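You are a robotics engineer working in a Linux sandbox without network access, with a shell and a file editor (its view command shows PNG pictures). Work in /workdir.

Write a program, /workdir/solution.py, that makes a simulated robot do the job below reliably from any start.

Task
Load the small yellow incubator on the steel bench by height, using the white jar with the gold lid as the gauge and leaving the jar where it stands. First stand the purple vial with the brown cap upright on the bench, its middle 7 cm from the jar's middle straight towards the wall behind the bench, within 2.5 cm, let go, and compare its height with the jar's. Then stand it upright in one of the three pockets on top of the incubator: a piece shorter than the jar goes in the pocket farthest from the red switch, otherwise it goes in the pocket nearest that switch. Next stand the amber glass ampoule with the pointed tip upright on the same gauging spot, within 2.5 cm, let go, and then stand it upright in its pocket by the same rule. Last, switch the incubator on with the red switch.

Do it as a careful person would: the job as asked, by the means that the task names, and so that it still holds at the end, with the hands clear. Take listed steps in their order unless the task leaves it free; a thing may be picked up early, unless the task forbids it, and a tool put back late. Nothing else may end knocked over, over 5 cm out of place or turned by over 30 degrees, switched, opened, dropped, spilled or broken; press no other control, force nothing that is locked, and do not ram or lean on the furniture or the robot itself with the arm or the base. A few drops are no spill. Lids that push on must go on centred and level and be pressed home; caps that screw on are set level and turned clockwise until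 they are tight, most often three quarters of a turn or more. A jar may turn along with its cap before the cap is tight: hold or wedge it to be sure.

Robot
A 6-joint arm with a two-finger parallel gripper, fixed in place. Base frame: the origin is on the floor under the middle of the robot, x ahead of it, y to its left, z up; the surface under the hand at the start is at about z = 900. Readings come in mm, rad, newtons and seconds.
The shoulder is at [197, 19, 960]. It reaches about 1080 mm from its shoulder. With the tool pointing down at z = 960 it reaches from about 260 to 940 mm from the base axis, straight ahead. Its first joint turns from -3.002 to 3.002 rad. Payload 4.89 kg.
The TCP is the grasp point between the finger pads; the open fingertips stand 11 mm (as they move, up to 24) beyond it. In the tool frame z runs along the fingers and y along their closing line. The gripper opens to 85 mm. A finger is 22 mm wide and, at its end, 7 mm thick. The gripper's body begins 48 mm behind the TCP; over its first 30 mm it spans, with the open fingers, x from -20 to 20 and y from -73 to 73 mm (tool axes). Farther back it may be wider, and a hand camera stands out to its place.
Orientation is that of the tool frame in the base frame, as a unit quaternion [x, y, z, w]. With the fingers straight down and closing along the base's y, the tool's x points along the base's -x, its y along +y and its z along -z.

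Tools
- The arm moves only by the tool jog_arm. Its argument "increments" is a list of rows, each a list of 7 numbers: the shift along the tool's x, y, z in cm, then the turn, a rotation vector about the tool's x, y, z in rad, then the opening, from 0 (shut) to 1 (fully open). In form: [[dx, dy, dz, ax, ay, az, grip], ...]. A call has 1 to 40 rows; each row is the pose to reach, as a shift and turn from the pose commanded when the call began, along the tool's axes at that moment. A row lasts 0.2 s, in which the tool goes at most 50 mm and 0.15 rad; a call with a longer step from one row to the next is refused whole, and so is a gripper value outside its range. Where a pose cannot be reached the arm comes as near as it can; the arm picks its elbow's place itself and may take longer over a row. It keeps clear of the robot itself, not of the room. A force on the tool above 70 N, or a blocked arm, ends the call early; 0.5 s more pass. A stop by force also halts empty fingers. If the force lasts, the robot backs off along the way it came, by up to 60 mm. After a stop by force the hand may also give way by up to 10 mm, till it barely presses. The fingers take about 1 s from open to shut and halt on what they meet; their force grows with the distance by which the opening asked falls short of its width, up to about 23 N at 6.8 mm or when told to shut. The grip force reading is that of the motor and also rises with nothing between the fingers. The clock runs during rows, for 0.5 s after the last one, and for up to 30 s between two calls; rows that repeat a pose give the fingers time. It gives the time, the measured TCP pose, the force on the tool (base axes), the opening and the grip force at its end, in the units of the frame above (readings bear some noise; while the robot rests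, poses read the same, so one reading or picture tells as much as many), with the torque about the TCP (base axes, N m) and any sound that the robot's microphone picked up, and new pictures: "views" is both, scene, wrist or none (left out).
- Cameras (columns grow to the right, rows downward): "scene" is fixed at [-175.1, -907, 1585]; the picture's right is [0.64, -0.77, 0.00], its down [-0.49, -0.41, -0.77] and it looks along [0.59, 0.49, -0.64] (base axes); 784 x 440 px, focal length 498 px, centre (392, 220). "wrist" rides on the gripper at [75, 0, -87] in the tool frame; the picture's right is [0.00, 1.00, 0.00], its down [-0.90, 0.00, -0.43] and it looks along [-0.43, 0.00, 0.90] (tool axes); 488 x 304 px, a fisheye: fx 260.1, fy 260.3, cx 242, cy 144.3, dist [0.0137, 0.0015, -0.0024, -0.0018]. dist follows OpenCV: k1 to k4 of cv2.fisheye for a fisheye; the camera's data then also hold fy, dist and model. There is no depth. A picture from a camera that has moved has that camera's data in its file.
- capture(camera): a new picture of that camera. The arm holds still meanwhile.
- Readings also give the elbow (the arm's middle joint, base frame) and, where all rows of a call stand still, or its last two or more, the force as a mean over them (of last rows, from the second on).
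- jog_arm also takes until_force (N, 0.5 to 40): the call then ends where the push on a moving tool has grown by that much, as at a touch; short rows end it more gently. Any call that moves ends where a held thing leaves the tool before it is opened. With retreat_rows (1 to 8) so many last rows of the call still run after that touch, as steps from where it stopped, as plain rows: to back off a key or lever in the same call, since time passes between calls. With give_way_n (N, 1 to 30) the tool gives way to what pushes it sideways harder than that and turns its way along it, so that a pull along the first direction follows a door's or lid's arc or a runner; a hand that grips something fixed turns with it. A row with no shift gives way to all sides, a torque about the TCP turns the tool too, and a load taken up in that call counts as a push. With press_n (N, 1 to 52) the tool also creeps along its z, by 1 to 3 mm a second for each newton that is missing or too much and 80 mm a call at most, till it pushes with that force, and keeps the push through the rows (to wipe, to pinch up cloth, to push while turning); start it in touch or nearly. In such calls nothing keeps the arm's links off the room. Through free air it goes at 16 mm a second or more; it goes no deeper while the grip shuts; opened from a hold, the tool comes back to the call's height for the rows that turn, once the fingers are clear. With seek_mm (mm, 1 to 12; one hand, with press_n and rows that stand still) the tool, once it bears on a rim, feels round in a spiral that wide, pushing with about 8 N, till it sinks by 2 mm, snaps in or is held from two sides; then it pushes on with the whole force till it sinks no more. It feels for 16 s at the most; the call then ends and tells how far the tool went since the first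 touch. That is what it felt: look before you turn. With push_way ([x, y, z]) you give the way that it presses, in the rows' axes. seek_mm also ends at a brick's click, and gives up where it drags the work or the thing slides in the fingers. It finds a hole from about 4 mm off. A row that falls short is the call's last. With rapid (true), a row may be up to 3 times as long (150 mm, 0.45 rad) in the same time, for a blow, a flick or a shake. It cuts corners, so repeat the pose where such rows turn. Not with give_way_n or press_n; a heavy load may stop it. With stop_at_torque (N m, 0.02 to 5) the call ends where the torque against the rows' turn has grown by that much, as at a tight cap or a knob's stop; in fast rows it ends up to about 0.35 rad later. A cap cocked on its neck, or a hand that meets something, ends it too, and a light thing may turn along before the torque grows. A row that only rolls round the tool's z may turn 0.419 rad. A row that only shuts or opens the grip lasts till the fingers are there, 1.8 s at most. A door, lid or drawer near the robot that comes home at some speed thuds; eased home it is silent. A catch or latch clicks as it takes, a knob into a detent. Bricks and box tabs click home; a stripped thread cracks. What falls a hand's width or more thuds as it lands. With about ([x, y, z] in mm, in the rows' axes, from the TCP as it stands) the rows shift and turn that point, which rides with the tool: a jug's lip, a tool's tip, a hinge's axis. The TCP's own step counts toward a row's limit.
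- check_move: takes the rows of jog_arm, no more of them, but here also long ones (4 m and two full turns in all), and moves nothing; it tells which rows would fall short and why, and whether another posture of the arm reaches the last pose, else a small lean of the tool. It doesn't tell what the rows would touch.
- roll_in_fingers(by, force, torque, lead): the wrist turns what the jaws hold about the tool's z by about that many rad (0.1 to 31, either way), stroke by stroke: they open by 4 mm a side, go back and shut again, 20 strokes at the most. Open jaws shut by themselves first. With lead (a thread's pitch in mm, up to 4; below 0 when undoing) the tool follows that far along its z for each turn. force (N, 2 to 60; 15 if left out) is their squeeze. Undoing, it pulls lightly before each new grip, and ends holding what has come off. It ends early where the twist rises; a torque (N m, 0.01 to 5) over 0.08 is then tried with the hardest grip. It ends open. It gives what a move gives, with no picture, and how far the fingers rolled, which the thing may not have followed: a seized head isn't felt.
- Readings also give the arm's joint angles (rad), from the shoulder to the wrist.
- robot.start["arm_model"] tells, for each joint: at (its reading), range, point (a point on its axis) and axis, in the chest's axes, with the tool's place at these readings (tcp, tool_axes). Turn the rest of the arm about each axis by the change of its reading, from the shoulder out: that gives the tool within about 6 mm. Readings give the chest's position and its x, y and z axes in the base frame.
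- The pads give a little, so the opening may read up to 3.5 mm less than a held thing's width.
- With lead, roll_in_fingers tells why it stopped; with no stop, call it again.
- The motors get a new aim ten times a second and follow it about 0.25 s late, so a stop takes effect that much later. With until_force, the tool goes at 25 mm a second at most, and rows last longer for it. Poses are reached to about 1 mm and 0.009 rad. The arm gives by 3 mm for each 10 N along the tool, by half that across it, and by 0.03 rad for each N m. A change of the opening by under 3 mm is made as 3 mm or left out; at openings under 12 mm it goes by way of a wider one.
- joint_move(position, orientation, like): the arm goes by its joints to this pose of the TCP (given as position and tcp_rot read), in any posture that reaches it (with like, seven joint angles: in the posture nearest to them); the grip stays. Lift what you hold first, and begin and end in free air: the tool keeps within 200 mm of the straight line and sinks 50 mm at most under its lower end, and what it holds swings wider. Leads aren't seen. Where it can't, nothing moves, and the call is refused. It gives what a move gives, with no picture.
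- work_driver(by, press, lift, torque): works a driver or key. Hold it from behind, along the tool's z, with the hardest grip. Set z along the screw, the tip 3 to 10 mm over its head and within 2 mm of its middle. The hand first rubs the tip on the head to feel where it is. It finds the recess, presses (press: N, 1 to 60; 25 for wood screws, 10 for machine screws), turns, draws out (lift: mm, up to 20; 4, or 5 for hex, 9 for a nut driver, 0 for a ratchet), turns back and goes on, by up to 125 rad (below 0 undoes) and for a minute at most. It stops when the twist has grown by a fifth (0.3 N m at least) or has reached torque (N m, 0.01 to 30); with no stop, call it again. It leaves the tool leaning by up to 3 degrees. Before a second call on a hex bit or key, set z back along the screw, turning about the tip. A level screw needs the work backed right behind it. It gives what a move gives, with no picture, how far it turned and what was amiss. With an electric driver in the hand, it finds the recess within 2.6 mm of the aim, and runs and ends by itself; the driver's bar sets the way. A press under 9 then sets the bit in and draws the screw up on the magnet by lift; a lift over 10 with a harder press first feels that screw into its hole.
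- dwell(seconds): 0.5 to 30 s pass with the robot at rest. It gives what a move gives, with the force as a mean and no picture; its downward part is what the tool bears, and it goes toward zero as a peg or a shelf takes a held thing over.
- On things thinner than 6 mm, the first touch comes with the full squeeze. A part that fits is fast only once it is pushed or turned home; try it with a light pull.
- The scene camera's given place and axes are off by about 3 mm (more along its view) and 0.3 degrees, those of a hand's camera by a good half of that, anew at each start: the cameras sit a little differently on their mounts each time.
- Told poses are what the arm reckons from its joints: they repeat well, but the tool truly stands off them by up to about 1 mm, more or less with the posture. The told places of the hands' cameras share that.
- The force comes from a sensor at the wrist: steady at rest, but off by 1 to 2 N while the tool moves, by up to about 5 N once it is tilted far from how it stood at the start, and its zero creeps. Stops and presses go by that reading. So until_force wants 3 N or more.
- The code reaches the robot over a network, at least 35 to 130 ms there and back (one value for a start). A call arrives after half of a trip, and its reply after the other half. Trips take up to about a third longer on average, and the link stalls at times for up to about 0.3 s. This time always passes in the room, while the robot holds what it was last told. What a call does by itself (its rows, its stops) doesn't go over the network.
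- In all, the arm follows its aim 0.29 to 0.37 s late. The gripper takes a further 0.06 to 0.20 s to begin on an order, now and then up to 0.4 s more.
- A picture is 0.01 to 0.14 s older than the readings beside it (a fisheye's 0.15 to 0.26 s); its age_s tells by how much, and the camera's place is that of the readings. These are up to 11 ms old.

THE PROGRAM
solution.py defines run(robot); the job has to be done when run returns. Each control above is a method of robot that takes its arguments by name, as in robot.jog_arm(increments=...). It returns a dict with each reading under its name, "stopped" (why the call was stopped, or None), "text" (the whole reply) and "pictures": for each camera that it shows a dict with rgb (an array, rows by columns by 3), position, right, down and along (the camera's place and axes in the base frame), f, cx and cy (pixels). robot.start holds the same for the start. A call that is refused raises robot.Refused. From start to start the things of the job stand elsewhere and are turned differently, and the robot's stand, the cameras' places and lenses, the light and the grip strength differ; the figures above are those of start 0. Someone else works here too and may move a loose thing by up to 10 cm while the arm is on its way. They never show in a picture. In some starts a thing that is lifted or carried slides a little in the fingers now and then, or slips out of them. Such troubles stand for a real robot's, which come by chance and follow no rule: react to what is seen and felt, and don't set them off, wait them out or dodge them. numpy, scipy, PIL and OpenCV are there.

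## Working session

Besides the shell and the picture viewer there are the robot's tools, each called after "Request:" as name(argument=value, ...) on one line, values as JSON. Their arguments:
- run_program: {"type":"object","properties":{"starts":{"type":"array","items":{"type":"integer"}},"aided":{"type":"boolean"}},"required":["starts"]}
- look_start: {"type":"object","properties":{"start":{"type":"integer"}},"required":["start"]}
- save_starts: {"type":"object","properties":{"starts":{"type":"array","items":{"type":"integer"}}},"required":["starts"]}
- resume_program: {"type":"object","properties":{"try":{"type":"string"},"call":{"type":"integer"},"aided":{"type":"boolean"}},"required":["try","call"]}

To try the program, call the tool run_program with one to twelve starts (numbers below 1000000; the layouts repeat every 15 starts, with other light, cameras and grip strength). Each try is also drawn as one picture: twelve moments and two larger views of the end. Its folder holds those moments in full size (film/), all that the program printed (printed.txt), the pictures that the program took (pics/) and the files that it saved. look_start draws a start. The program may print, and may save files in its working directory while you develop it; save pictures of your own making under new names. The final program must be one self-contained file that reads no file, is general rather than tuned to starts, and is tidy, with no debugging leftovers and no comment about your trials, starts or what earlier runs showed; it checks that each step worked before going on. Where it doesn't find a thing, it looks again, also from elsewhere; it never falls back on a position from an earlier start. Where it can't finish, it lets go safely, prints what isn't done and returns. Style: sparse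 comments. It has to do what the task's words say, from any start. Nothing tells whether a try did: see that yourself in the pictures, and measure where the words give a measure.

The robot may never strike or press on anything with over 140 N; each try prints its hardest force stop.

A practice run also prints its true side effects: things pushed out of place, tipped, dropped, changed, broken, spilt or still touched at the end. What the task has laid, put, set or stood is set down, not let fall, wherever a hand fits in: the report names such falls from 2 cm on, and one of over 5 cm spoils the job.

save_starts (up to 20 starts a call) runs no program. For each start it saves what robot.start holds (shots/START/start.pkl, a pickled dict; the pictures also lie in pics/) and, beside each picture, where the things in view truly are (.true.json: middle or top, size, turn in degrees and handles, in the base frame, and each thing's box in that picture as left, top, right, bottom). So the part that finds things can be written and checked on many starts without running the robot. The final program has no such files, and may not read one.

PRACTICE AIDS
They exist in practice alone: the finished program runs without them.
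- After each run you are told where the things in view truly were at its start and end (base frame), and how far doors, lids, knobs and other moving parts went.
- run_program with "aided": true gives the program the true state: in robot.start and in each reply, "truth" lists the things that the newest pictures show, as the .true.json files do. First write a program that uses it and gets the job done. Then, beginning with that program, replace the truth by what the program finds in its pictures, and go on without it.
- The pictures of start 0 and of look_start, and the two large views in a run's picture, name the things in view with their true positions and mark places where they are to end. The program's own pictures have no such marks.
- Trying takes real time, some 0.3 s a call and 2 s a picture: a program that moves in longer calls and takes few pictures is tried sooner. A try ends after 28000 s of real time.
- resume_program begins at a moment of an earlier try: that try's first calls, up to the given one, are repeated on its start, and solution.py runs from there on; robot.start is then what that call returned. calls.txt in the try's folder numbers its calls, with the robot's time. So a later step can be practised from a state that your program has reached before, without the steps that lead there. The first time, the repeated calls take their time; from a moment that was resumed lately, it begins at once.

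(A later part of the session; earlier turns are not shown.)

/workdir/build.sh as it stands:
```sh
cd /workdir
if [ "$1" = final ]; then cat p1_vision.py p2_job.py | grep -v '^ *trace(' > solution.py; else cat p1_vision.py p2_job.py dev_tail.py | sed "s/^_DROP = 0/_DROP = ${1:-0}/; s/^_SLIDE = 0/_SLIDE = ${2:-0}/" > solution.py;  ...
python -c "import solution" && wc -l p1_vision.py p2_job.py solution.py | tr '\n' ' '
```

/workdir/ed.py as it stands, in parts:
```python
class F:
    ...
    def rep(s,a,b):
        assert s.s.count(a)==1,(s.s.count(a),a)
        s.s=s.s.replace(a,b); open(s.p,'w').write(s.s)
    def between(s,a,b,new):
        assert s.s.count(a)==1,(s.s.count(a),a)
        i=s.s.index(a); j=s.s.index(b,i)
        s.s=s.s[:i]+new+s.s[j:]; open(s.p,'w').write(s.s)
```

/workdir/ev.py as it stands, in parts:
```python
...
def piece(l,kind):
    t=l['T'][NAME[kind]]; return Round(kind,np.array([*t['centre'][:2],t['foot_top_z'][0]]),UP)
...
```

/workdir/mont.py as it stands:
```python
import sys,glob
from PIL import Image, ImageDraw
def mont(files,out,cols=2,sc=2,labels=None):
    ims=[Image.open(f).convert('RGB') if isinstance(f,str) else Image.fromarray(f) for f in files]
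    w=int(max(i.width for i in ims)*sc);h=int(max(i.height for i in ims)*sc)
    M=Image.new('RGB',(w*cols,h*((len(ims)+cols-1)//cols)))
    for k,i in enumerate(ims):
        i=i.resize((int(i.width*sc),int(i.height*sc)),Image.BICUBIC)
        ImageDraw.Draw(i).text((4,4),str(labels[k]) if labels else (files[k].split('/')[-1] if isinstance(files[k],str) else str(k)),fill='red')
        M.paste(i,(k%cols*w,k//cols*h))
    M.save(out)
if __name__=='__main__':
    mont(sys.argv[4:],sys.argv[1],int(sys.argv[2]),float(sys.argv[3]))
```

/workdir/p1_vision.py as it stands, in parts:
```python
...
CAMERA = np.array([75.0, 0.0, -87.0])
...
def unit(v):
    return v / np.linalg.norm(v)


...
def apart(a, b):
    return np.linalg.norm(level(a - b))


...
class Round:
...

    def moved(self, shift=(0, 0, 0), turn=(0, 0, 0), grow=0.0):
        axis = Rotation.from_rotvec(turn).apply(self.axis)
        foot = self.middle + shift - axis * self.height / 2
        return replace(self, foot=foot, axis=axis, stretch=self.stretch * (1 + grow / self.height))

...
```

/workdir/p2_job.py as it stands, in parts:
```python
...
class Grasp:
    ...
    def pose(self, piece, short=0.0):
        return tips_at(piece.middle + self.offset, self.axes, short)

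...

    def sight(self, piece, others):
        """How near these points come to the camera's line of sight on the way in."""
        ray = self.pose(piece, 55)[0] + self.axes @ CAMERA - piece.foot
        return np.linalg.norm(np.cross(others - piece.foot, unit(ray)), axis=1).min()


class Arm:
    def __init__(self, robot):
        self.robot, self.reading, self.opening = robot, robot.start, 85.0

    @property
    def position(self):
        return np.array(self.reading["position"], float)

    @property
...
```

```bash
cd /workdir && sed -n 380,760p p2_job.py; cat dev_tail.py
```

```text
        self.arm.opening = grasp.gap
        if np.linalg.norm(self.arm.way_to(*grasp.pose(piece))[3:]) > 0.3:
            self.arm.move(*grasp.pose(piece, 100))
        self.arm.move(*grasp.pose(piece, 55))
        piece = self.confirm(piece, 8)
        self.arm.move(*grasp.pose(piece), step=5, until_force=6)
        piece = self.confirm(piece, 5)
        self.arm.grip(max(grasp.width - 20, 0))
        if abs(self.arm.gap - grasp.width) > 5:
            raise Trouble(f"the fingers missed the {piece.kind}")
        self.hold(piece)
        self.check_hold(tolerance=np.inf)

    def pick(self, piece, purpose):
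        if not piece.upright:
            piece = self.stand_up(piece)
        self.take(piece, self.standing_grasps(piece, purpose))

    # ---- carrying and setting down

    def in_hand(self):
        return Round(self.held.kind, self.arm.position + self.arm.axes @ self.held.foot, self.arm.axes @ self.held.axis)

    def hold(self, piece):
        self.held = Round(piece.kind, (piece.foot - self.arm.position) @ self.arm.axes, piece.axis @ self.arm.axes)

    def check_hold(self, tolerance=4.5):
        """See how the piece sits in the fingers now; an upright one that has slid has to be taken anew."""
        view, piece, axes = self.look(), self.in_hand(), self.arm.axes
        if self.arm.gap < self.arm.opening + 3:
            raise Trouble(f"the {piece.kind} has left the fingers")
        window, freedoms = Window(view, piece, 25, hiding=[]), [slide(axes[:, 1], 3), slide(piece.axis, 6)]
        seen, match = max((fit([window], piece.moved(-slid * piece.axis), freedoms) for slid in (0, 12)),
                          key=lambda f: f[1])
        trace("hold", np.round((seen.foot - piece.foot) @ axes, 1), round(match, 2))
        if match > 0.55:
            self.hold(seen)
            if piece.upright and abs((seen.foot - piece.foot) @ piece.axis) > tolerance:
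                raise Trouble(f"the {piece.kind} has slid in the fingers")
        return view

    def holding_pose(self, place, axes, height=0.0):
        """The pose that has the held piece over a place, with its lowest point so far above it."""
        piece = Round(self.held.kind, axes @ self.held.foot, axes @ self.held.axis)
        return place - level(piece.middle) + UP * (height - piece.bottom), axes

    def upright_axes(self, facing):
        return hand_axes(facing, np.degrees(np.arctan2(-self.held.axis[0], -self.held.axis[2])))

    def notice(self, view):
        """Take note of things that aren't where they were."""
        for kind in (JAR, INCUBATOR):
            thing = self.sighting(view, kind)
            if thing and 15 < apart(thing.foot, self.places[kind].foot) < 130:
                trace("noticed", kind, np.round(thing.foot))
                self.places[kind] = thing
        self.note_other(self.in_hand(), self.pieces_in(view))

    def next_leg(self, start, end):
        """Where to go next, keeping off other things and the bench's edge, and the room on that leg."""
        tree = KDTree(np.unique(level(self.obstacles(self.in_hand())), axis=0))

        def room(a, b):
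            return tree.query(level(np.linspace(a, b, 50)))[0]

        def cost(a, b):
            off_lane = abs(np.linspace(a, b, 50) @ self.wall - self.front - 160)
            return apart(a, b) * np.mean(1 + 40 * ramp(room(a, b), 60, 15) ** 2 + 3 * ramp(off_lane, 60, 160))

        reach = int(apart(start, end) / 2) + 90
        vias = [(start + end) / 2 + self.along * aside + self.wall * ahead
                for aside in range(-reach, reach + 1, 30) for ahead in range(-150, 151, 30)]
        via = min(vias, key=lambda via: cost(start, via) + cost(via, end))
        if cost(start, end) < cost(start, via) + cost(via, end) + 25:
            via = end
        leg = start + (via - start) * min(1.0, 160 / max(apart(via, start), 1))
        return leg, room(start, leg).min()

    def carry(self, place, axes):
        """Carry the held piece over a place on the bench: low where there is room, so that it can't fall far."""
        for _ in range(12):
            piece = self.in_hand()
            here = on_bench(piece.middle)
            if apart(here, place) < 5:
                return
            leg, room = self.next_leg(here, place)
            height = LOW if OTHER[piece.kind] in self.places and room > (50 if piece.lying else 28) else HIGH
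            trace("leg", np.round(leg), round(room), height)
            if abs(BENCH + height - piece.bottom) > 8:
                self.arm.move(*self.holding_pose(here, self.arm.axes, height), step=15)
                self.check_hold()
            self.arm.move(*self.holding_pose(leg, axes, height), step=20)
            self.notice(self.check_hold())
        raise Trouble(f"there is no way for the {self.held.kind}")

    def touch_down(self, place, axes):
        """Lower the held piece till it meets something, and tell whether that is at this place."""
        if not self.arm.towards(*self.holding_pose(place, axes, -20), step=2, until_force=3):
            raise Trouble(f"the {self.held.kind} met nothing to rest on")
        trace("touch", np.round(self.in_hand().foot - place, 1))
        if self.in_hand().bottom < place[2] + 11 and self.arm.gap > self.arm.opening + 3:
            return True
        self.check_hold()
        return False

    def let_go(self):
        self.places[self.held.kind], self.held = self.in_hand(), None
        self.arm.grip(min(self.arm.gap + 17, 85))
        self.arm.move(self.arm.position - self.arm.axes[:, 2] * 60, self.arm.axes, step=15)

    def set_down(self, place, axes):
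        self.arm.move(*self.holding_pose(place, axes, 16), step=15)
        self.check_hold()
        if not self.touch_down(place, axes):
            raise Trouble(f"the {self.held.kind} was held up on its way down")
        self.let_go()

    def free_place(self, piece):
        """A place on the bench with room round it, and for a slanted hand unless the piece is upright."""
        incubator, others = self.places[INCUBATOR], self.obstacles(piece)
        home = incubator.foot + self.wall * (self.front + 150 - incubator.foot @ self.wall) - 60 * self.along

        def room(place):
            return np.linalg.norm(level(others - place), axis=1).min()

        def worth(place):
            laid = Round(piece.kind, place + 8 * UP - self.along * piece.height / 2, self.along)
            hand_room = self.aslant_grasp(laid).room(laid, others)
            return min(room(place), 75) + 3 * min(hand_room, 20) - 0.1 * apart(place, home)

        if piece.upright and room(piece.middle) > 52:
            return on_bench(piece.middle)
        return max((home + self.along * aside + self.wall * ahead
                    for aside in range(-80, 81, 20) for ahead in range(-75, 51, 25)), key=worth)

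    def put_aside(self):
        """Set the held piece down in a free place: upright if it is so, or else lying along the bench."""
        piece, axes = self.in_hand(), self.arm.axes
        place = self.free_place(piece)
        self.carry(place, axes)
        if piece.upright:
            self.set_down(place, axes)
            return
        now = angle_between(self.wall, np.cross(axes[:, 1], UP))
        wanted = (now + angle_between(piece.axis, self.along) + 180) % 360 - 180
        halfway = about_up(-now) @ axes
        if not piece.lying:
            axes = hand_axes(self.along, -55)
        else:
            axes = about_up(wanted if abs(wanted) < 105 else 0) @ halfway
        self.arm.move(*self.holding_pose(place, halfway, 30))
        self.arm.move(*self.holding_pose(place, axes, 30))
        self.set_down(place, axes)
        laid = self.places[piece.kind]
        self.places[piece.kind] = Round(piece.kind, on_bench(laid.foot) + 8 * UP, unit(level(laid.axis)))

    def stand_up(self, piece):
        """Lay a fallen piece along the bench in a free place, take it there aslant, and turn it upright."""
        kind = piece.kind
        for _ in range(4):
            self.take(piece, self.lying_grasps(piece) if piece.lying else self.standing_grasps(piece, FOR_BENCH))
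            self.put_aside()
            piece = self.confirm(self.places[kind], 15)
            self.arm.rise(100)
            if piece.axis @ self.along > 0.95:
                break
        else:
            raise Trouble(f"the {kind} can't be laid straight")
        self.arm.move(self.arm.position, hand_axes(unit(self.wall + piece.axis), 0))
        self.take(piece, [self.aslant_grasp(piece)])
        self.arm.move(self.arm.position + UP * 45, self.arm.axes, step=15)
        self.set_down(on_bench(piece.middle), self.upright_axes(piece.axis))
        piece = self.find_piece(kind)
        if not piece.upright:
            raise Trouble(f"the {kind} fell over again")
        return piece

    # ---- the steps of the job

    @property
    def spot(self):
        return self.places[JAR].foot + self.wall * GAUGE_DISTANCE

    def gauge(self, kind):
        """Stand a piece behind the jar, and choose its pocket by their heights."""
        self.pick(self.find_piece(kind), FOR_BENCH)
        axes = self.upright_axes(turned(self.wall, -25))
        for _ in range(4):
            self.carry(self.spot - 15 * self.wall - 80 * self.along, axes)
            if self.stays(self.check_hold(), JAR):
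                break
        else:
            raise Trouble("the jar doesn't stay in its place")
        spot = self.spot
        self.carry(spot, axes)
        self.set_down(spot, axes)
        piece, jar = self.measure(kind)
        if apart(piece.foot, self.spot) > 15:
            raise Trouble(f"the {kind} is off the gauging spot")
        pocket = -1 if piece.height < jar.height - SAME_HEIGHT else 1
        print(f"The {kind} measures {piece.height:.1f} mm, the jar {jar.height:.1f} mm.")
        if pocket in self.pockets.values():
            raise Trouble(f"the pocket for the {kind} is taken")
        self.pockets[kind] = pocket

    def measure(self, kind):
        """The piece on the gauging spot and the jar, with their heights as seen from above and from the side."""
        self.arm.rise(85)
        views = [self.look()]
        self.arm.opening = 85
        self.arm.move(*tips_at(self.spot - 25 * self.wall - 40 * self.along + 85 * UP, hand_axes(self.along, 35)))
        views.append(self.look())
        measured = []
        for thing in (Round(kind, self.spot, UP), self.places[JAR]):
            thing, match = fit([Window(view, thing) for view in views], thing, ON_LEVEL + [grow(15)])
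            trace("gauge", thing.kind, round(thing.height, 1), round(match, 2))
            if match < 0.5:
                raise Trouble(f"the {thing.kind} isn't standing where it should")
            self.places[thing.kind] = Round(thing.kind, thing.foot, UP)
            measured.append(thing)
        return measured

    def load(self, kind):
        piece, pocket = self.find_piece(kind), self.pockets[kind]
        if not (piece.upright and np.linalg.norm(piece.foot - self.places[INCUBATOR].pocket(pocket)) < 10):
            self.pick(piece, FOR_POCKET)
            self.insert(pocket)
        if not self.seated(self.look_at_incubator(), kind):
            raise Trouble(f"the {kind} isn't standing in its pocket")

    def insert(self, pocket):
        for _ in range(4):
            incubator = self.places[INCUBATOR]
            axes = self.upright_axes(incubator.back)
            if not incubator.covers(self.in_hand().middle, 20):
                self.carry(incubator.at([pocket * POCKET_PITCH, -125, 0]), axes)
            self.arm.move(*self.holding_pose(on_bench(self.in_hand().middle), self.arm.axes, HIGH), step=15)
            self.check_hold()
            self.arm.move(*self.holding_pose(on_bench(incubator.pocket(pocket)), axes, HIGH), step=20)
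            if self.stays(self.check_hold(), INCUBATOR):
                break
        else:
            raise Trouble("the incubator doesn't stay in its place")
        incubator = self.places[INCUBATOR]
        for further in (0, 2.5, -2.5, 5, -5):
            floor = incubator.pocket(pocket) + incubator.back * further
            self.arm.move(*self.holding_pose(floor, axes, 28), step=5)
            trace("aim", np.round(floor, 1))
            if self.touch_down(floor, axes):
                self.let_go()
                return
            self.arm.shift(UP * 6)
        raise Trouble(f"the {self.held.kind} doesn't go into its pocket")

    def seated(self, view, kind):
        floor = self.places[INCUBATOR].pocket(self.pockets[kind])
        piece = Round(kind, floor, UP, sunk=True)
        piece, match = fit([Window(view, piece)], piece, ON_LEVEL)
        trace("seated", kind, np.round(piece.foot - floor, 1), round(match, 2))
        return match > 0.45 and apart(piece.foot, floor) < 8

    def check_pockets(self):
        view = self.look_at_incubator()
        for kind in self.pockets:
            if not self.seated(view, kind):
                self.load(kind)

    def is_on(self):
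        view = self.look_at_incubator()
        return display_lit(view, self.places[INCUBATOR])

    def switch_on(self):
        """Press the rocker's top edge from above at a slant, so that the incubator doesn't slide away."""
        if self.is_on():
            return
        incubator = self.places[INCUBATOR]
        axes = hand_axes(incubator.back, 35)
        edge = incubator.at(ROCKER + [0, -1.1, 15.4]) + 4 * axes[:, 0]
        self.arm.grip(0)
        self.arm.move(*tips_at(edge, axes, 80))
        if not self.stays(self.look(), INCUBATOR) or apart(self.places[INCUBATOR].foot, incubator.foot) > 5:
            raise Trouble("the incubator was moved")
        self.arm.move(*tips_at(edge, axes, 5), step=10)
        start, resting = self.arm.position, np.array(self.arm.reading["contact_force"])
        for _ in range(20):
            self.arm.shift(axes[:, 2] * 1.5)
            push = np.linalg.norm(self.arm.reading["contact_force"] - resting)
            if "click" in self.arm.reading["text"] or push > 45 or np.linalg.norm(self.arm.position - start) > 13:
                break
        self.arm.shift(-axes[:, 2] * 70, step=20)
        if not self.is_on():
            raise Trouble("the display is still dark")

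    # ---- setbacks

    def recover(self):
        """Get back to an empty hand, clear of the bench."""
        if self.held and self.arm.gap > self.arm.opening + 3:
            self.put_aside()
        elif self.held:
            self.places[self.held.kind] = Round(self.held.kind, on_bench(self.in_hand().middle), UP)
            self.held = None
        else:
            self.arm.grip(max(self.arm.opening, min(self.arm.gap + 17, 85)))
        self.arm.rise(130)

    def attempt(self, step, *arguments):
        for count in range(10):
            try:
                if count:
                    self.recover()
                step(*arguments)
                return True
            except (Trouble, self.robot.Refused) as trouble:
                print(f"Setback: {str(trouble).split(';')[0]}")
        return False

    def withdraw(self):
        """End with the hand empty and away from everything."""
        self.attempt(self.recover)
        if self.held:
            self.arm.shift(UP * (BENCH - 20 - self.in_hand().bottom), step=3, until_force=4)
            self.held = None
            self.arm.grip(min(self.arm.gap + 17, 85))
        self.arm.rise(150)
        if self.wall is not None:
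            self.arm.shift(self.wall * min(self.front + 150 - self.arm.position @ self.wall, 0))


def run(robot):
    job = Job(robot)
    steps = [("finding the incubator, the jar and the wall", job.survey),
             ("checking the hand camera", job.calibrate)]
    for kind in (VIAL, AMPOULE):
        steps += [(f"gauging the {kind}", job.gauge, kind), (f"loading the {kind}", job.load, kind)]
    steps += [("checking the pockets", job.check_pockets), ("switching on", job.switch_on),
              ("checking the pockets again", job.check_pockets)]
    while steps and job.attempt(*steps[0][1:]):
        steps.pop(0)
    job.withdraw()
    print("Not done: " + "; ".join(step[0] for step in steps) if steps else "Both pieces are loaded and it is on.")


# ==== development wrapper
_DROP = 0
import re as _re, pickle as _pk, sys as _sys, traceback as _tb
_LOG, _TXT = [], []
_NM = ('spore test vial', 'lifting ampoule', 'jar of firming cream', 'test incubator')


def trace(*a):
    _TXT.append('   ' + ' '.join(map(str, a)))


def _who():
    f, names = _sys._getframe(2), []
    while f:
        if 'self' in f.f_locals and type(f.f_locals['self']).__name__ == 'Job':
            names.append(f.f_code.co_name)
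        f = f.f_back
    return '/'.join(n for n in names[::-1] if n not in ('do', 'attempt', 'look'))


class _Spy:
    def __init__(s, r):
        s.r, s.start, s.Refused, s.last, s.n = r, r.start, r.Refused, r.start, 0
        g = np.random.default_rng(int(r.start['pictures']['scene']['rgb'].sum()))
        kinds = [['^gauge/carry', 5], ['^load/insert/carry', 3], ['^load/insert$', 3], ['^load/insert$', 3], ['^gauge/set_down', 1]]
        s.plan = []
        for _ in range(_DROP):
            tag, n = kinds[g.integers(len(kinds))]
            s.plan.append([tag, int(g.integers(n * (1 + (g.random() < 0.4)))), g.uniform(0.3, 1)])

    def jog_arm(s, **k):
        s.n += 1
        who, rows = _who(), k['increments']
        if _DROP and s.plan and rows[-1][6] == 0 and s.last['finger_gap'] > 8 and len(rows) > 3 and 'until_force' not in k \
                and _re.search(s.plan[0][0], who):
            s.plan[0][1] -= 1
            if s.plan[0][1] < 0:
                n = max(int(s.plan.pop(0)[2] * (len(rows) - 2)), 1)
                s.r.jog_arm(increments=rows[:n - 1] + [row[:6] + [0.45] for row in rows[n - 1:n + 2]])
                s.r.jog_arm(increments=[[0] * 6 + [0]] * 2) if 0 else None
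                s.last = r = s.r.jog_arm(increments=[[0, 0, 0, 0, 0, 0, 0.45]] * 2)
                r = dict(r, finger_gap=0.0, stopped='injected drop in ' + who)
                _TXT.append(f"c{s.n} t{r['time']:.0f} {who} {r['position']} INJECTED")
                return r
        s.last = r = s.r.jog_arm(**k)
        heard = [l for l in r['text'].split('\n') if 'heard' in l]
        _TXT.append(f"c{s.n} t{r['time']:.0f} {_who()} {r['position']} F{r['contact_force']} gap {r['finger_gap']} {r['grasp_force']} {(r['stopped'] or '')[:150]} {heard or ''}")
        return r

    def capture(s, camera):
        s.n += 1
        r = s.r.capture(camera=camera)
        tr = r.get('truth') or []
        _LOG.append(dict(tag=_who(), pic=r['pictures'][camera], p=np.array(s.last['position']), call=s.n,
                         R=Rotation.from_quat(s.last['tcp_rot']).as_matrix(), truth=tr, gap=s.last['finger_gap']))
        _TXT.append(f"c{s.n} pic{len(_LOG) - 1} {_who()} " + ' '.join(
            f"{t['name'][-7:]}{t['centre']}/{t.get('tilt')}" for t in tr if t['name'] in _NM))
        return r

    def check_move(s, **k):
        s.n += 1
        r = s.r.check_move(**k)
        if 'every row' not in r['text']:
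            _TXT.append(f"c{s.n} check {_who()} {r.get('would fall short')} {r['text'][:150]}")
        return r

    def __getattr__(s, n):
        s.n += 1
        return getattr(s.r, n)


_SLIDE = 0
_take = Job.take
_G = {}


def _slid_take(self, piece, grasps):
    g = _G.setdefault('g', np.random.default_rng(int(self.robot.start['pictures']['scene']['rgb'].sum()) + 1))
    if not (piece.upright and _G.setdefault('n', _SLIDE) > 0 and g.random() < 0.6):
        return _take(self, piece, grasps)
    _G['n'] -= 1
    up, side, tilt = g.uniform(3, 8), g.uniform(-5, 5), g.choice([-8, 8])
    turn = Rotation.from_rotvec([0, np.radians(tilt), 0]).as_matrix()
    odd = [replace(x, offset=x.offset + UP * up + unit(level(x.axes[:, 0])) * side, axes=x.axes @ turn) for x in grasps]
    try:
        _take(self, piece, odd)
    except Trouble:
        raise
    x = min(zip(odd, grasps), key=lambda p: np.linalg.norm(p[0].axes - self.arm.axes))[1]
    position, axes = x.pose(piece)
    self.held = Round(piece.kind, (piece.foot - position) @ axes, piece.axis @ axes)
    _TXT.append(f">>> emulated slide of the {piece.kind}: {up:.1f} down, {side:.1f} aside, {tilt} deg")
    self.arm.shift(UP * 10)


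Job.take = _slid_take
_run, _print = run, print


def print(*a):
    _TXT.append('>>> ' + ' '.join(map(str, a)))


def run(robot):
    _G.clear()
    try:
        _run(_Spy(robot))
    except Exception:
        _TXT.append('>>> ' + _tb.format_exc())
    _pk.dump(_LOG, open('log.pkl', 'wb'))
    open('trace.txt', 'w').write('\n'.join(_TXT) + '\n')
    _print('\n'.join(t[:200] for t in _TXT if t.startswith('>>>')))
```

```bash
cd /workdir && cat show.py && python show.py runs/025_start43 "[21,22,23,24,27,31]" 3 1.0 && grep -c . runs/025_start43/trace.txt && grep -n ">>>" runs/025_start43/trace.txt | cut -c1-150
```

```text
import pickle,sys
from mont import mont
L=pickle.load(open(sys.argv[1]+'/log.pkl','rb'))
idx=eval(sys.argv[2])
mont([L[i]['pic']['rgb'] for i in idx],'v/a.png',int(sys.argv[3]),float(sys.argv[4]),[f"{i} {L[i]['tag']}" for i in idx])
print(len(L))
102
454
43:>>> emulated slide of the vial: 5.9 down, 4.1 aside, 8 deg
78:>>> Setback: stopped in row 4: the held thing left the tool
96:>>> Setback: stopped in row 4: the held thing left the tool
140:>>> Setback: the vial isn't to be seen
184:>>> Setback: the vial isn't to be seen
228:>>> Setback: the vial isn't to be seen
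272:>>> Setback: the vial isn't to be seen
316:>>> Setback: the vial isn't to be seen
363:>>> Setback: the vial isn't to be seen
407:>>> Setback: the vial isn't to be seen
451:>>> Setback: the vial isn't to be seen
454:>>> Not done: gauging the vial; loading the vial; gauging the ampoule; loading the ampoule; checking the pockets; switching on; checking the pocke
```

View /workdir/v/a.png

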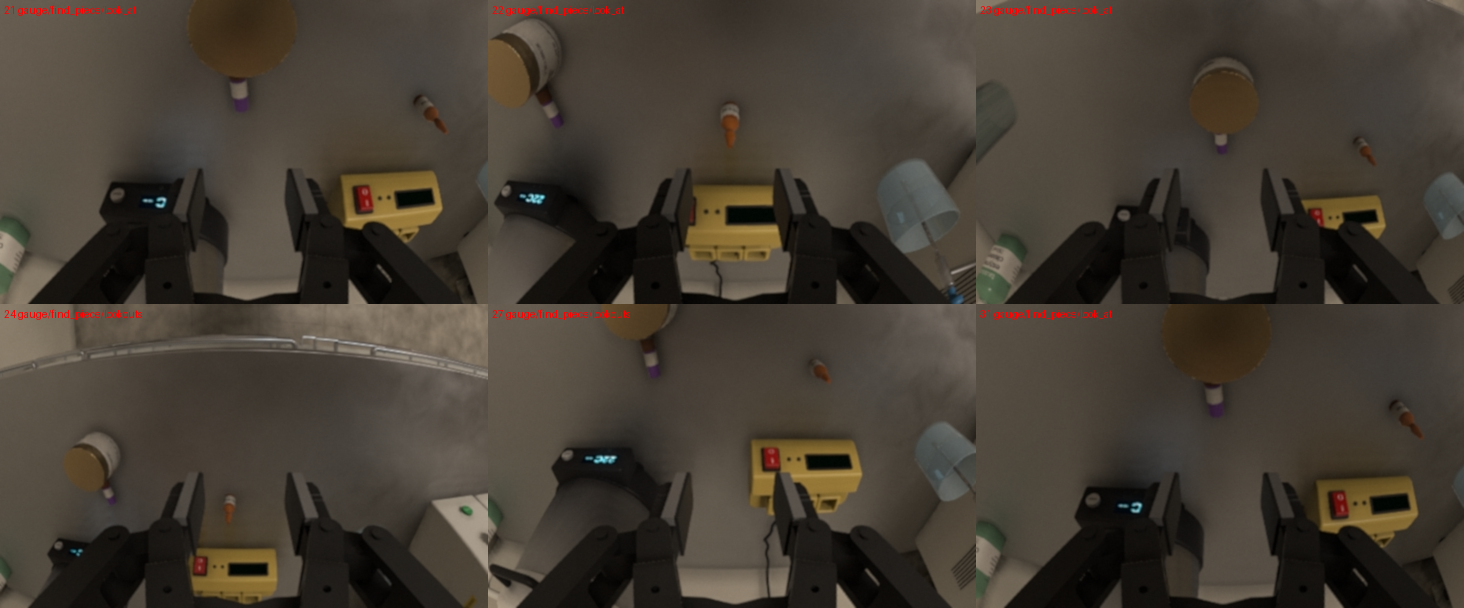

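```bash
cd /workdir && cp p1_vision.py p1_bak1.py && cp p2_job.py p2_bak1.py && cat ed.py && python - <<'EOF'
from ed import F
f=F('p1_vision.py')
f.rep('''    def moved(self, shift=(0, 0, 0), turn=(0, 0, 0), grow=0.0):
        axis = Rotation''','''    def resembles(self, other):
        return self.kind == other.kind and self.lying == other.lying and apart(self.middle, other.middle) < 12

    def moved(self, shift=(0, 0, 0), turn=(0, 0, 0), grow=0.0):
        axis = Rotation''')
g=F('p2_job.py')
g.between('''    def sight(self, piece, others):''','''class Arm:''','''    def sight(self, piece, others):
        """How near these points come to the camera's lines of sight to the piece's ends, on the way in."""
        eye, gaps = self.pose(piece, 55)[0] + self.axes @ CAMERA, []
        for end in (piece.foot, piece.foot + piece.axis * piece.height):
            ray = unit(eye - end)
            nearest = end + np.maximum((others - end) @ ray, 0)[:, None] * ray
            gaps.append(np.linalg.norm(others - nearest, axis=1).min())
        return min(gaps)


''')
EOF
sed -n '/def sight/,/^class Arm/p' p2_job.py
```

```text
class F:
    def __init__(s,p): s.p=p; s.s=open(p).read()
    def rep(s,a,b):
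        assert s.s.count(a)==1,(s.s.count(a),a)
        s.s=s.s.replace(a,b); open(s.p,'w').write(s.s)
    def between(s,a,b,new):
        assert s.s.count(a)==1,(s.s.count(a),a)
        i=s.s.index(a); j=s.s.index(b,i)
        s.s=s.s[:i]+new+s.s[j:]; open(s.p,'w').write(s.s)
    def sight(self, piece, others):
        """How near these points come to the camera's lines of sight to the piece's ends, on the way in."""
        eye, gaps = self.pose(piece, 55)[0] + self.axes @ CAMERA, []
        for end in (piece.foot, piece.foot + piece.axis * piece.height):
            ray = unit(eye - end)
            nearest = end + np.maximum((others - end) @ ray, 0)[:, None] * ray
            gaps.append(np.linalg.norm(others - nearest, axis=1).min())
        return min(gaps)


class Arm:
    def sighting(self, view, kind):
        """The jar or the incubator if this view shows it for sure: other things in the room have their colours."""
        for thing, match in recognise(view, kind, self.places.get(INCUBATOR)):
            trace("sighting", kind, np.round(thing.foot), round(match, 2))
            if match > SURE[kind] and (self.within_reach(thing) if kind == JAR else shows_switch(view, thing)):
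                return thing
        return None

    def search(self, kind, views):
        """Find the jar or the incubator in the first of these views that shows it."""
        for view in views:
            thing = self.sighting(view, kind)
            if thing:
                self.places[kind] = thing
                return
        raise Trouble(f"the {kind} isn't to be seen")

    def stays(self, view, kind):
        """Note where the jar or the incubator is now, and tell whether that is where it was."""
        old = self.places[kind]
        new, match = fit([Window(view, old)], old, freedoms_at_rest(old))
        trace("stays", kind, np.round(new.foot, 1), round(match, 2))
        if match < SURE[kind]:
            self.search(kind, chain([view], self.lookouts()))
            return False
        self.places[kind] = new
        return apart(new.foot, old.foot) < 15

    def survey(self):
        overview = self.overview()
        self.search(INCUBATOR, chain([overview], self.look_round()))
        edge = bench_edge(chain([overview], self.lookouts()), self.places[INCUBATOR])
        if not edge:
            raise Trouble("the bench's edge isn't to be seen")
        trace("edge", np.round(edge[0], 3), round(edge[1] - self.places[INCUBATOR].foot @ edge[0]))
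        self.wall, self.front = edge
        self.along = np.cross(self.wall, UP)
        self.search(JAR, self.lookouts())

    def travel(self, position, axes, **options):
        """Go far along the bench by way of its front half, since tall things stand at the back."""
        lane = self.front + 150
        if abs((position - self.arm.position) @ self.along) > 220:
            for point in (self.arm.position, position):
                if point @ self.wall > lane + 40:
                    self.arm.move(point - self.wall * (point @ self.wall - lane), axes, **options)
        self.arm.move(position, axes, **options)

    def look_at_incubator(self, angle=0):
        self.arm.opening = 85
        self.arm.rise(125)
        for _ in range(4):
            incubator = self.places[INCUBATOR]
            self.travel(*tips_at(incubator.at([0, -35, 135]), hand_axes(turned(incubator.back, angle), 10)))
            view = self.look()
            if self.stays(view, INCUBATOR):
                return view
        raise Trouble("the incubator doesn't stay in its place")

    def calibrate(self):
        """Work out how far the hand camera sits off its told place, from three views of the incubator."""
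        rows, seen = [], []
        for angle in (-45, 45, 0):
            view, incubator = self.look_at_incubator(angle), self.places[INCUBATOR]
            floating, _ = fit([Window(view, incubator)], incubator, freedoms_at_rest(incubator) + [slide(UP, 20)])
            rows.append(np.c_[np.eye(3)[:, :2], -self.arm.axes])
            seen.append(floating.foot - BENCH * UP)
        answer, misfit = np.linalg.lstsq(np.vstack(rows), np.hstack(seen), rcond=None)[:2]
        trace("calibrate", np.round(answer[2:], 1), np.round(misfit, 1))
        if misfit.sum() > 12:
            raise Trouble("the views of the incubator disagree")
        self.camera_offset += answer[2:]
        self.places[INCUBATOR] = Incubator(np.r_[answer[:2], BENCH], incubator.back)

    # ---- finding a piece

    def pieces_in(self, view):
        found = recognise(view, VIAL, self.places[INCUBATOR])
        trace("pieces", [(p.kind, np.round(p.middle).tolist(), round(p.axis[2]), round(m, 2)) for p, m in found if m > 0.3])
        return [(piece, match) for piece, match in found if match > 0.5 and self.within_reach(piece)]

    def within_reach(self, piece):
        incubator = self.places[INCUBATOR]
        return (self.front - 20 < piece.middle @ self.wall < incubator.foot @ self.wall + 100
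                and apart(piece.middle, incubator.middle) < 650)

    def look_at(self, lead, close):
        """A view from close to a lead, or from over the bench's front half in case it is false."""
        place = on_bench(lead.middle)
        self.arm.opening = 42
        self.arm.rise(120)
        if close:
            standing = Round(lead.kind, place, UP)
            grasps = self.ranked(standing, self.standing_grasps(standing, FOR_BENCH))
            poses = [tips_at(place, grasp.axes, 145 if lead.middle[2] > BENCH + 40 else 125) for grasp in grasps]
        else:
            back = max(place @ self.wall - self.front - 130, 20)
            lean = np.clip(np.degrees(np.arctan2(back + 90, 280)) - 23, 5, 30)
            poses = [tips_at(place - back * self.wall + height * UP, hand_axes(self.wall, lean - less))
                     for height, less in ((180, 0), (160, 6), (140, 12))]
        index = self.arm.first_passable([pose] for pose in poses)
        if index is not None:
            self.travel(*poses[index])
        return self.look()

    def note_other(self, piece, sightings):
        """Keep track of the other piece, which may be in this one's way."""
        kind = OTHER[piece.kind]
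        if kind in self.places and apart(self.places[kind].middle, piece.middle) < 12:
            del self.places[kind]
        for seen, match in sightings:
            if seen.kind == kind and match > SURE[kind] and apart(seen.middle, piece.middle) > 14:
                self.places[kind] = seen
                return

    def find_piece(self, kind):
        """Look closely at one likely patch after the other till the piece is among them."""
        leads = [(self.places[kind], 1.0)] if kind in self.places else []
        lookouts, ruled_out, sightings = self.lookouts(), [], []
        for _ in range(30):
            leads = [lead for lead in leads if all(apart(lead[0].middle, place) > 12 for place in ruled_out)]
            if not leads:
                view = next(lookouts, None)
                if view is None:
                    break
                leads = self.pieces_in(view)
                sightings = leads + sightings
                continue
            leads.sort(key=lambda lead: lead[1] + 0.15 * (lead[0].kind == kind))
            lead, match = leads.pop()
            seen = self.pieces_in(self.look_at(lead, match > SURE[kind]))
            leads, sightings = leads + seen, seen + sightings
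            near = [piece for piece, _ in seen if apart(piece.middle, lead.middle) < 25]
            there = min(near, key=lambda piece: piece.kind != kind, default=None)
            if there and match <= SURE[kind]:
                leads.append((there, 1.0))
            elif there and there.kind == kind:
                self.places[kind] = there
                self.note_other(there, sightings)
                return there
            else:
                ruled_out += [lead.middle] + [piece.middle for piece in near]
        raise Trouble(f"the {kind} isn't to be seen")

    def confirm(self, piece, tolerance):
        """A piece's place in a new picture; it must be about where it was."""
        seen, match = fit([Window(self.look(), piece)], piece, freedoms_at_rest(piece))
        trace("confirm", np.round(seen.middle, 1), round(match, 2))
        if match < 0.45 or apart(seen.middle, piece.middle) > tolerance:
            raise Trouble(f"the {piece.kind} isn't where it was")
        self.places[piece.kind] = seen
        return seen

    # ---- taking a piece

    def obstacles(self, piece):
        """Points on the known things round a piece."""
        return np.vstack([cloud(thing) for kind, thing in self.places.items()
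                          if kind != piece.kind and apart(thing.middle, piece.middle) > 12 or kind == INCUBATOR])

    def standing_grasps(self, piece, purpose):
        height = GRIP_AT[piece.kind][FOR_POCKET if piece.bottom > BENCH + 30 else purpose]
        best = 15 if purpose == FOR_BENCH else 8
        return [Grasp(UP * (height - piece.height / 2), hand_axes(turned(self.wall, angle), lean), gap,
                      drawback=0.1 * abs(angle + 1) + 0.5 * abs(lean - best) + 0.3 * (42 - gap))
                for angle in range(-90, 91, 5) for lean in (best, best - 7, -8) for gap in (42, 30)]

    def lying_grasps(self, piece):
        """Across the piece or, where a neighbour is too near for that, by its two ends."""
        grasps, heading = [], unit(level(piece.axis))
        for facing, by_ends in ((heading, False), (-heading, False),
                                (np.cross(heading, UP), True), (np.cross(UP, heading), True)):
            for lean, higher, play, aside in product((0, 15, 28, -15, -28), (0, 2.5), (26, 13, 8), (0, -6, -12, 6)):
                axes = hand_axes(facing, lean)
                offset = UP * (11 * abs(axes[2, 0]) - 5.5 + higher)
                drawback = (24 * max(-facing @ self.wall - 0.2, 0) ** 0.5 + 0.1 * abs(lean) + higher
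                            + 30 / play + 0.3 * abs(aside))
                if not by_ends:
                    offset += piece.axis * (GRIP_AT[piece.kind][LYING] + aside - piece.height / 2)
                    grasps.append(Grasp(offset, axes, 16 + play, 16, drawback))
                elif aside > -10:
                    offset += facing * aside + axes[:, 2] * (FINGERTIP - fingertip(piece.height))
                    grasps.append(Grasp(offset, axes, piece.height + play, piece.height, drawback + 8))
        return grasps

    def aslant_grasp(self, piece):
        axes = hand_axes(piece.axis, -55)
        along = GRIP_AT[piece.kind][ASLANT] - piece.height / 2
        return Grasp(piece.axis * along - 6.2 * UP + 11 * axes[:, 0], axes)

    def ranked(self, piece, grasps, least_room=-np.inf):
        others = self.obstacles(piece)
        others = np.vstack([others[np.linalg.norm(level(others - piece.middle), axis=1) < 180], np.zeros(3)])
        rated = [(grasp.room(piece, others), grasp.sight(piece, others), grasp) for grasp in grasps]
        rated.sort(key=lambda r: r[2].drawback - 2 * min(r[0], 8) - 0.7 * min(r[1], 7))
        trace("ranked", [(round(r[0], 1), round(r[1], 1), round(r[2].drawback, 1), r[2].gap) for r in rated[:2]])
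        return [grasp for room, _, grasp in rated if room > least_room]

    def take(self, piece, grasps):
        """Close the fingers on a piece, in the best of these ways that is clear and within reach."""
        grasps = self.ranked(piece, grasps, 0.0)
        index = self.arm.first_passable([grasp.pose(piece, short) for short in (100, 55, 0)] for grasp in grasps)
        if index is None:
            raise Trouble(f"the hand can't get at the {piece.kind}")
        grasp = grasps[index]
        self.arm.opening = grasp.gap
        if np.linalg.norm(self.arm.way_to(*grasp.pose(piece))[3:]) > 0.3:
            self.arm.move(*grasp.pose(piece, 100))
        self.arm.move(*grasp.pose(piece, 55))
        piece = self.confirm(piece, 8)
        self.arm.move(*grasp.pose(piece), step=5, until_force=6)
        piece = self.confirm(piece, 5)
        self.arm.grip(max(grasp.width - 20, 0))
        if abs(self.arm.gap - grasp.width) > 5:
            raise Trouble(f"the fingers missed the {piece.kind}")
        self.hold(piece)
        self.check_hold(tolerance=np.inf)

    def pick(self, piece, purpose):
        if not piece.upright:
            piece = self.stand_up(piece)
        self.take(piece, self.standing_grasps(piece, purpose))

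    # ---- carrying and setting down

    def in_hand(self):
        return Round(self.held.kind, self.arm.position + self.arm.axes @ self.held.foot, self.arm.axes @ self.held.axis)

    def hold(self, piece):
        self.held = Round(piece.kind, (piece.foot - self.arm.position) @ self.arm.axes, piece.axis @ self.arm.axes)

    def check_hold(self, tolerance=4.5):
        """See how the piece sits in the fingers now; an upright one that has slid has to be taken anew."""
        view, piece, axes = self.look(), self.in_hand(), self.arm.axes
        if self.arm.gap < self.arm.opening + 3:
            raise Trouble(f"the {piece.kind} has left the fingers")
        window, freedoms = Window(view, piece, 25, hiding=[]), [slide(axes[:, 1], 3), slide(piece.axis, 6)]
        seen, match = max((fit([window], piece.moved(-slid * piece.axis), freedoms) for slid in (0, 12)),
                          key=lambda f: f[1])
        trace("hold", np.round((seen.foot - piece.foot) @ axes, 1), round(match, 2))
        if match > 0.55:
            self.hold(seen)
            if piece.upright and abs((seen.foot - piece.foot) @ piece.axis) > tolerance:
                raise Trouble(f"the {piece.kind} has slid in the fingers")
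        return view

    def holding_pose(self, place, axes, height=0.0):
        """The pose that has the held piece over a place, with its lowest point so far above it."""
        piece = Round(self.held.kind, axes @ self.held.foot, axes @ self.held.axis)
        return place - level(piece.middle) + UP * (height - piece.bottom), axes

    def upright_axes(self, facing):
        return hand_axes(facing, np.degrees(np.arctan2(-self.held.axis[0], -self.held.axis[2])))

    def notice(self, view):
        """Take note of things that aren't where they were."""
        for kind in (JAR, INCUBATOR):
            thing = self.sighting(view, kind)
            if thing and 15 < apart(thing.foot, self.places[kind].foot) < 130:
                trace("noticed", kind, np.round(thing.foot))
                self.places[kind] = thing
        self.note_other(self.in_hand(), self.pieces_in(view))

    def next_leg(self, start, end):
        """Where to go next, keeping off other things and the bench's edge, and the room on that leg."""
        tree = KDTree(np.unique(level(self.obstacles(self.in_hand())), axis=0))

        def room(a, b):
            return tree.query(level(np.linspace(a, b, 50)))[0]

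        def cost(a, b):
            off_lane = abs(np.linspace(a, b, 50) @ self.wall - self.front - 160)
            return apart(a, b) * np.mean(1 + 40 * ramp(room(a, b), 60, 15) ** 2 + 3 * ramp(off_lane, 60, 160))

        reach = int(apart(start, end) / 2) + 90
        vias = [(start + end) / 2 + self.along * aside + self.wall * ahead
                for aside in range(-reach, reach + 1, 30) for ahead in range(-150, 151, 30)]
        via = min(vias, key=lambda via: cost(start, via) + cost(via, end))
        if cost(start, end) < cost(start, via) + cost(via, end) + 25:
            via = end
        leg = start + (via - start) * min(1.0, 160 / max(apart(via, start), 1))
        return leg, room(start, leg).min()

    def carry(self, place, axes):
        """Carry the held piece over a place on the bench: low where there is room, so that it can't fall far."""
        for _ in range(12):
            piece = self.in_hand()
            here = on_bench(piece.middle)
            if apart(here, place) < 5:
                return
            leg, room = self.next_leg(here, place)
            height = LOW if OTHER[piece.kind] in self.places and room > (50 if piece.lying else 28) else HIGH
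            trace("leg", np.round(leg), round(room), height)
            if abs(BENCH + height - piece.bottom) > 8:
                self.arm.move(*self.holding_pose(here, self.arm.axes, height), step=15)
                self.check_hold()
            self.arm.move(*self.holding_pose(leg, axes, height), step=20)
            self.notice(self.check_hold())
        raise Trouble(f"there is no way for the {self.held.kind}")

    def touch_down(self, place, axes):
        """Lower the held piece till it meets something, and tell whether that is at this place."""
        if not self.arm.towards(*self.holding_pose(place, axes, -20), step=2, until_force=3):
            raise Trouble(f"the {self.held.kind} met nothing to rest on")
        trace("touch", np.round(self.in_hand().foot - place, 1))
        if self.in_hand().bottom < place[2] + 11 and self.arm.gap > self.arm.opening + 3:
            return True
        self.check_hold()
        return False

    def let_go(self):
        self.places[self.held.kind], self.held = self.in_hand(), None
        self.arm.grip(min(self.arm.gap + 17, 85))
        self.arm.move(self.arm.position - self.arm.axes[:, 2] * 60, self.arm.axes, step=15)

    def set_down(self, place, axes):
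        self.arm.move(*self.holding_pose(place, axes, 16), step=15)
        self.check_hold()
        if not self.touch_down(place, axes):
            raise Trouble(f"the {self.held.kind} was held up on its way down")
        self.let_go()

    def free_place(self, piece):
        """A place on the bench with room round it, and for a slanted hand unless the piece is upright."""
        incubator, others = self.places[INCUBATOR], self.obstacles(piece)
        home = incubator.foot + self.wall * (self.front + 150 - incubator.foot @ self.wall) - 60 * self.along

        def room(place):
            return np.linalg.norm(level(others - place), axis=1).min()

        def worth(place):
            laid = Round(piece.kind, place + 8 * UP - self.along * piece.height / 2, self.along)
            hand_room = self.aslant_grasp(laid).room(laid, others)
            return min(room(place), 75) + 3 * min(hand_room, 20) - 0.1 * apart(place, home)

        if piece.upright and room(piece.middle) > 52:
            return on_bench(piece.middle)
        return max((home + self.along * aside + self.wall * ahead
                    for aside in range(-80, 81, 20) for ahead in range(-75, 51, 25)), key=worth)

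    def put_aside(self):
        """Set the held piece down in a free place: upright if it is so, or else lying along the bench."""
        piece, axes = self.in_hand(), self.arm.axes
        place = self.free_place(piece)
        self.carry(place, axes)
        if piece.upright:
            self.set_down(place, axes)
            return
        now = angle_between(self.wall, np.cross(axes[:, 1], UP))
        wanted = (now + angle_between(piece.axis, self.along) + 180) % 360 - 180
        halfway = about_up(-now) @ axes
        if not piece.lying:
            axes = hand_axes(self.along, -55)
        else:
            axes = about_up(wanted if abs(wanted) < 105 else 0) @ halfway
        self.arm.move(*self.holding_pose(place, halfway, 30))
        self.arm.move(*self.holding_pose(place, axes, 30))
        self.set_down(place, axes)
        laid = self.places[piece.kind]
        self.places[piece.kind] = Round(piece.kind, on_bench(laid.foot) + 8 * UP, unit(level(laid.axis)))

    def stand_up(self, piece):
        """Lay a fallen piece along the bench in a free place, take it there aslant, and turn it upright."""
        kind = piece.kind
        for _ in range(4):
            self.take(piece, self.lying_grasps(piece) if piece.lying else self.standing_grasps(piece, FOR_BENCH))
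            self.put_aside()
            piece = self.confirm(self.places[kind], 15)
            self.arm.rise(100)
            if piece.axis @ self.along > 0.95:
                break
        else:
            raise Trouble(f"the {kind} can't be laid straight")
        self.arm.move(self.arm.position, hand_axes(unit(self.wall + piece.axis), 0))
        self.take(piece, [self.aslant_grasp(piece)])
        self.arm.move(self.arm.position + UP * 45, self.arm.axes, step=15)
        self.set_down(on_bench(piece.middle), self.upright_axes(piece.axis))
        piece = self.find_piece(kind)
        if not piece.upright:
            raise Trouble(f"the {kind} fell over again")
        return piece

    # ---- the steps of the job

    @property
    def spot(self):
        return self.places[JAR].foot + self.wall * GAUGE_DISTANCE

    def gauge(self, kind):
        """Stand a piece behind the jar, and choose its pocket by their heights."""
        self.pick(self.find_piece(kind), FOR_BENCH)
        axes = self.upright_axes(turned(self.wall, -25))
        for _ in range(4):
            self.carry(self.spot - 15 * self.wall - 80 * self.along, axes)
            if self.stays(self.check_hold(), JAR):
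                break
        else:
            raise Trouble("the jar doesn't stay in its place")
        spot = self.spot
        self.carry(spot, axes)
        self.set_down(spot, axes)
        piece, jar = self.measure(kind)
        if apart(piece.foot, self.spot) > 15:
            raise Trouble(f"the {kind} is off the gauging spot")
        pocket = -1 if piece.height < jar.height - SAME_HEIGHT else 1
        print(f"The {kind} measures {piece.height:.1f} mm, the jar {jar.height:.1f} mm.")
        if pocket in self.pockets.values():
            raise Trouble(f"the pocket for the {kind} is taken")
        self.pockets[kind] = pocket

    def measure(self, kind):
        """The piece on the gauging spot and the jar, with their heights as seen from above and from the side."""
        self.arm.rise(85)
        views = [self.look()]
        self.arm.opening = 85
        self.arm.move(*tips_at(self.spot - 25 * self.wall - 40 * self.along + 85 * UP, hand_axes(self.along, 35)))
        views.append(self.look())
        measured = []
        for thing in (Round(kind, self.spot, UP), self.places[JAR]):
            thing, match = fit([Window(view, thing) for view in views], thing, ON_LEVEL + [grow(15)])
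            trace("gauge", thing.kind, round(thing.height, 1), round(match, 2))
            if match < 0.5:
                raise Trouble(f"the {thing.kind} isn't standing where it should")
            self.places[thing.kind] = Round(thing.kind, thing.foot, UP)
            measured.append(thing)
        return measured

    def load(self, kind):
        piece, pocket = self.find_piece(kind), self.pockets[kind]
        if not (piece.upright and np.linalg.norm(piece.foot - self.places[INCUBATOR].pocket(pocket)) < 10):
            self.pick(piece, FOR_POCKET)
            self.insert(pocket)
        if not self.seated(self.look_at_incubator(), kind):
            raise Trouble(f"the {kind} isn't standing in its pocket")

    def insert(self, pocket):
        for _ in range(4):
            incubator = self.places[INCUBATOR]
            axes = self.upright_axes(incubator.back)
            if not incubator.covers(self.in_hand().middle, 20):
                self.carry(incubator.at([pocket * POCKET_PITCH, -125, 0]), axes)
            self.arm.move(*self.holding_pose(on_bench(self.in_hand().middle), self.arm.axes, HIGH), step=15)
            self.check_hold()
            self.arm.move(*self.holding_pose(on_bench(incubator.pocket(pocket)), axes, HIGH), step=20)
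            if self.stays(self.check_hold(), INCUBATOR):
                break
        else:
            raise Trouble("the incubator doesn't stay in its place")
        incubator = self.places[INCUBATOR]
        for further in (0, 2.5, -2.5, 5, -5):
            floor = incubator.pocket(pocket) + incubator.back * further
            self.arm.move(*self.holding_pose(floor, axes, 28), step=5)
            trace("aim", np.round(floor, 1))
            if self.touch_down(floor, axes):
                self.let_go()
                return
            self.arm.shift(UP * 6)
        raise Trouble(f"the {self.held.kind} doesn't go into its pocket")

    def seated(self, view, kind):
        floor = self.places[INCUBATOR].pocket(self.pockets[kind])
        piece = Round(kind, floor, UP, sunk=True)
        piece, match = fit([Window(view, piece)], piece, ON_LEVEL)
        trace("seated", kind, np.round(piece.foot - floor, 1), round(match, 2))
        return match > 0.45 and apart(piece.foot, floor) < 8

    def check_pockets(self):
        view = self.look_at_incubator()
        for kind in self.pockets:
            if not self.seated(view, kind):
                self.load(kind)

    def is_on(self):
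        view = self.look_at_incubator()
        return display_lit(view, self.places[INCUBATOR])

    def switch_on(self):
        """Press the rocker's top edge from above at a slant, so that the incubator doesn't slide away."""
        if self.is_on():
            return
        incubator = self.places[INCUBATOR]
        axes = hand_axes(incubator.back, 35)
        edge = incubator.at(ROCKER + [0, -1.1, 15.4]) + 4 * axes[:, 0]
        self.arm.grip(0)
        self.arm.move(*tips_at(edge, axes, 80))
        if not self.stays(self.look(), INCUBATOR) or apart(self.places[INCUBATOR].foot, incubator.foot) > 5:
            raise Trouble("the incubator was moved")
        self.arm.move(*tips_at(edge, axes, 5), step=10)
        start, resting = self.arm.position, np.array(self.arm.reading["contact_force"])
        for _ in range(20):
            self.arm.shift(axes[:, 2] * 1.5)
            push = np.linalg.norm(self.arm.reading["contact_force"] - resting)
            if "click" in self.arm.reading["text"] or push > 45 or np.linalg.norm(self.arm.position - start) > 13:
                break
        self.arm.shift(-axes[:, 2] * 70, step=20)
        if not self.is_on():
            raise Trouble("the display is still dark")

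    # ---- setbacks

    def recover(self):
        """Get back to an empty hand, clear of the bench."""
        if self.held and self.arm.gap > self.arm.opening + 3:
            self.put_aside()
        elif self.held:
            self.places[self.held.kind] = Round(self.held.kind, on_bench(self.in_hand().middle), UP)
            self.held = None
        else:
            self.arm.grip(max(self.arm.opening, min(self.arm.gap + 17, 85)))
        self.arm.rise(130)

    def attempt(self, step, *arguments):
        for count in range(10):
            try:
                if count:
                    self.recover()
                step(*arguments)
                return True
            except (Trouble, self.robot.Refused) as trouble:
                print(f"Setback: {str(trouble).split(';')[0]}")
        return False

    def withdraw(self):
        """End with the hand empty and away from everything."""
        self.attempt(self.recover)
        if self.held:
            self.arm.shift(UP * (BENCH - 20 - self.in_hand().bottom), step=3, until_force=4)
            self.held = None
            self.arm.grip(min(self.arm.gap + 17, 85))
        self.arm.rise(150)
        if self.wall is not None:
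            self.arm.shift(self.wall * min(self.front + 150 - self.arm.position @ self.wall, 0))


def run(robot):
    job = Job(robot)
    steps = [("finding the incubator, the jar and the wall", job.survey),
             ("checking the hand camera", job.calibrate)]
    for kind in (VIAL, AMPOULE):
        steps += [(f"gauging the {kind}", job.gauge, kind), (f"loading the {kind}", job.load, kind)]
    steps += [("checking the pockets", job.check_pockets), ("switching on", job.switch_on),
              ("checking the pockets again", job.check_pockets)]
    while steps and job.attempt(*steps[0][1:]):
        steps.pop(0)
    job.withdraw()
    print("Not done: " + "; ".join(step[0] for step in steps) if steps else "Both pieces are loaded and it is on.")
```

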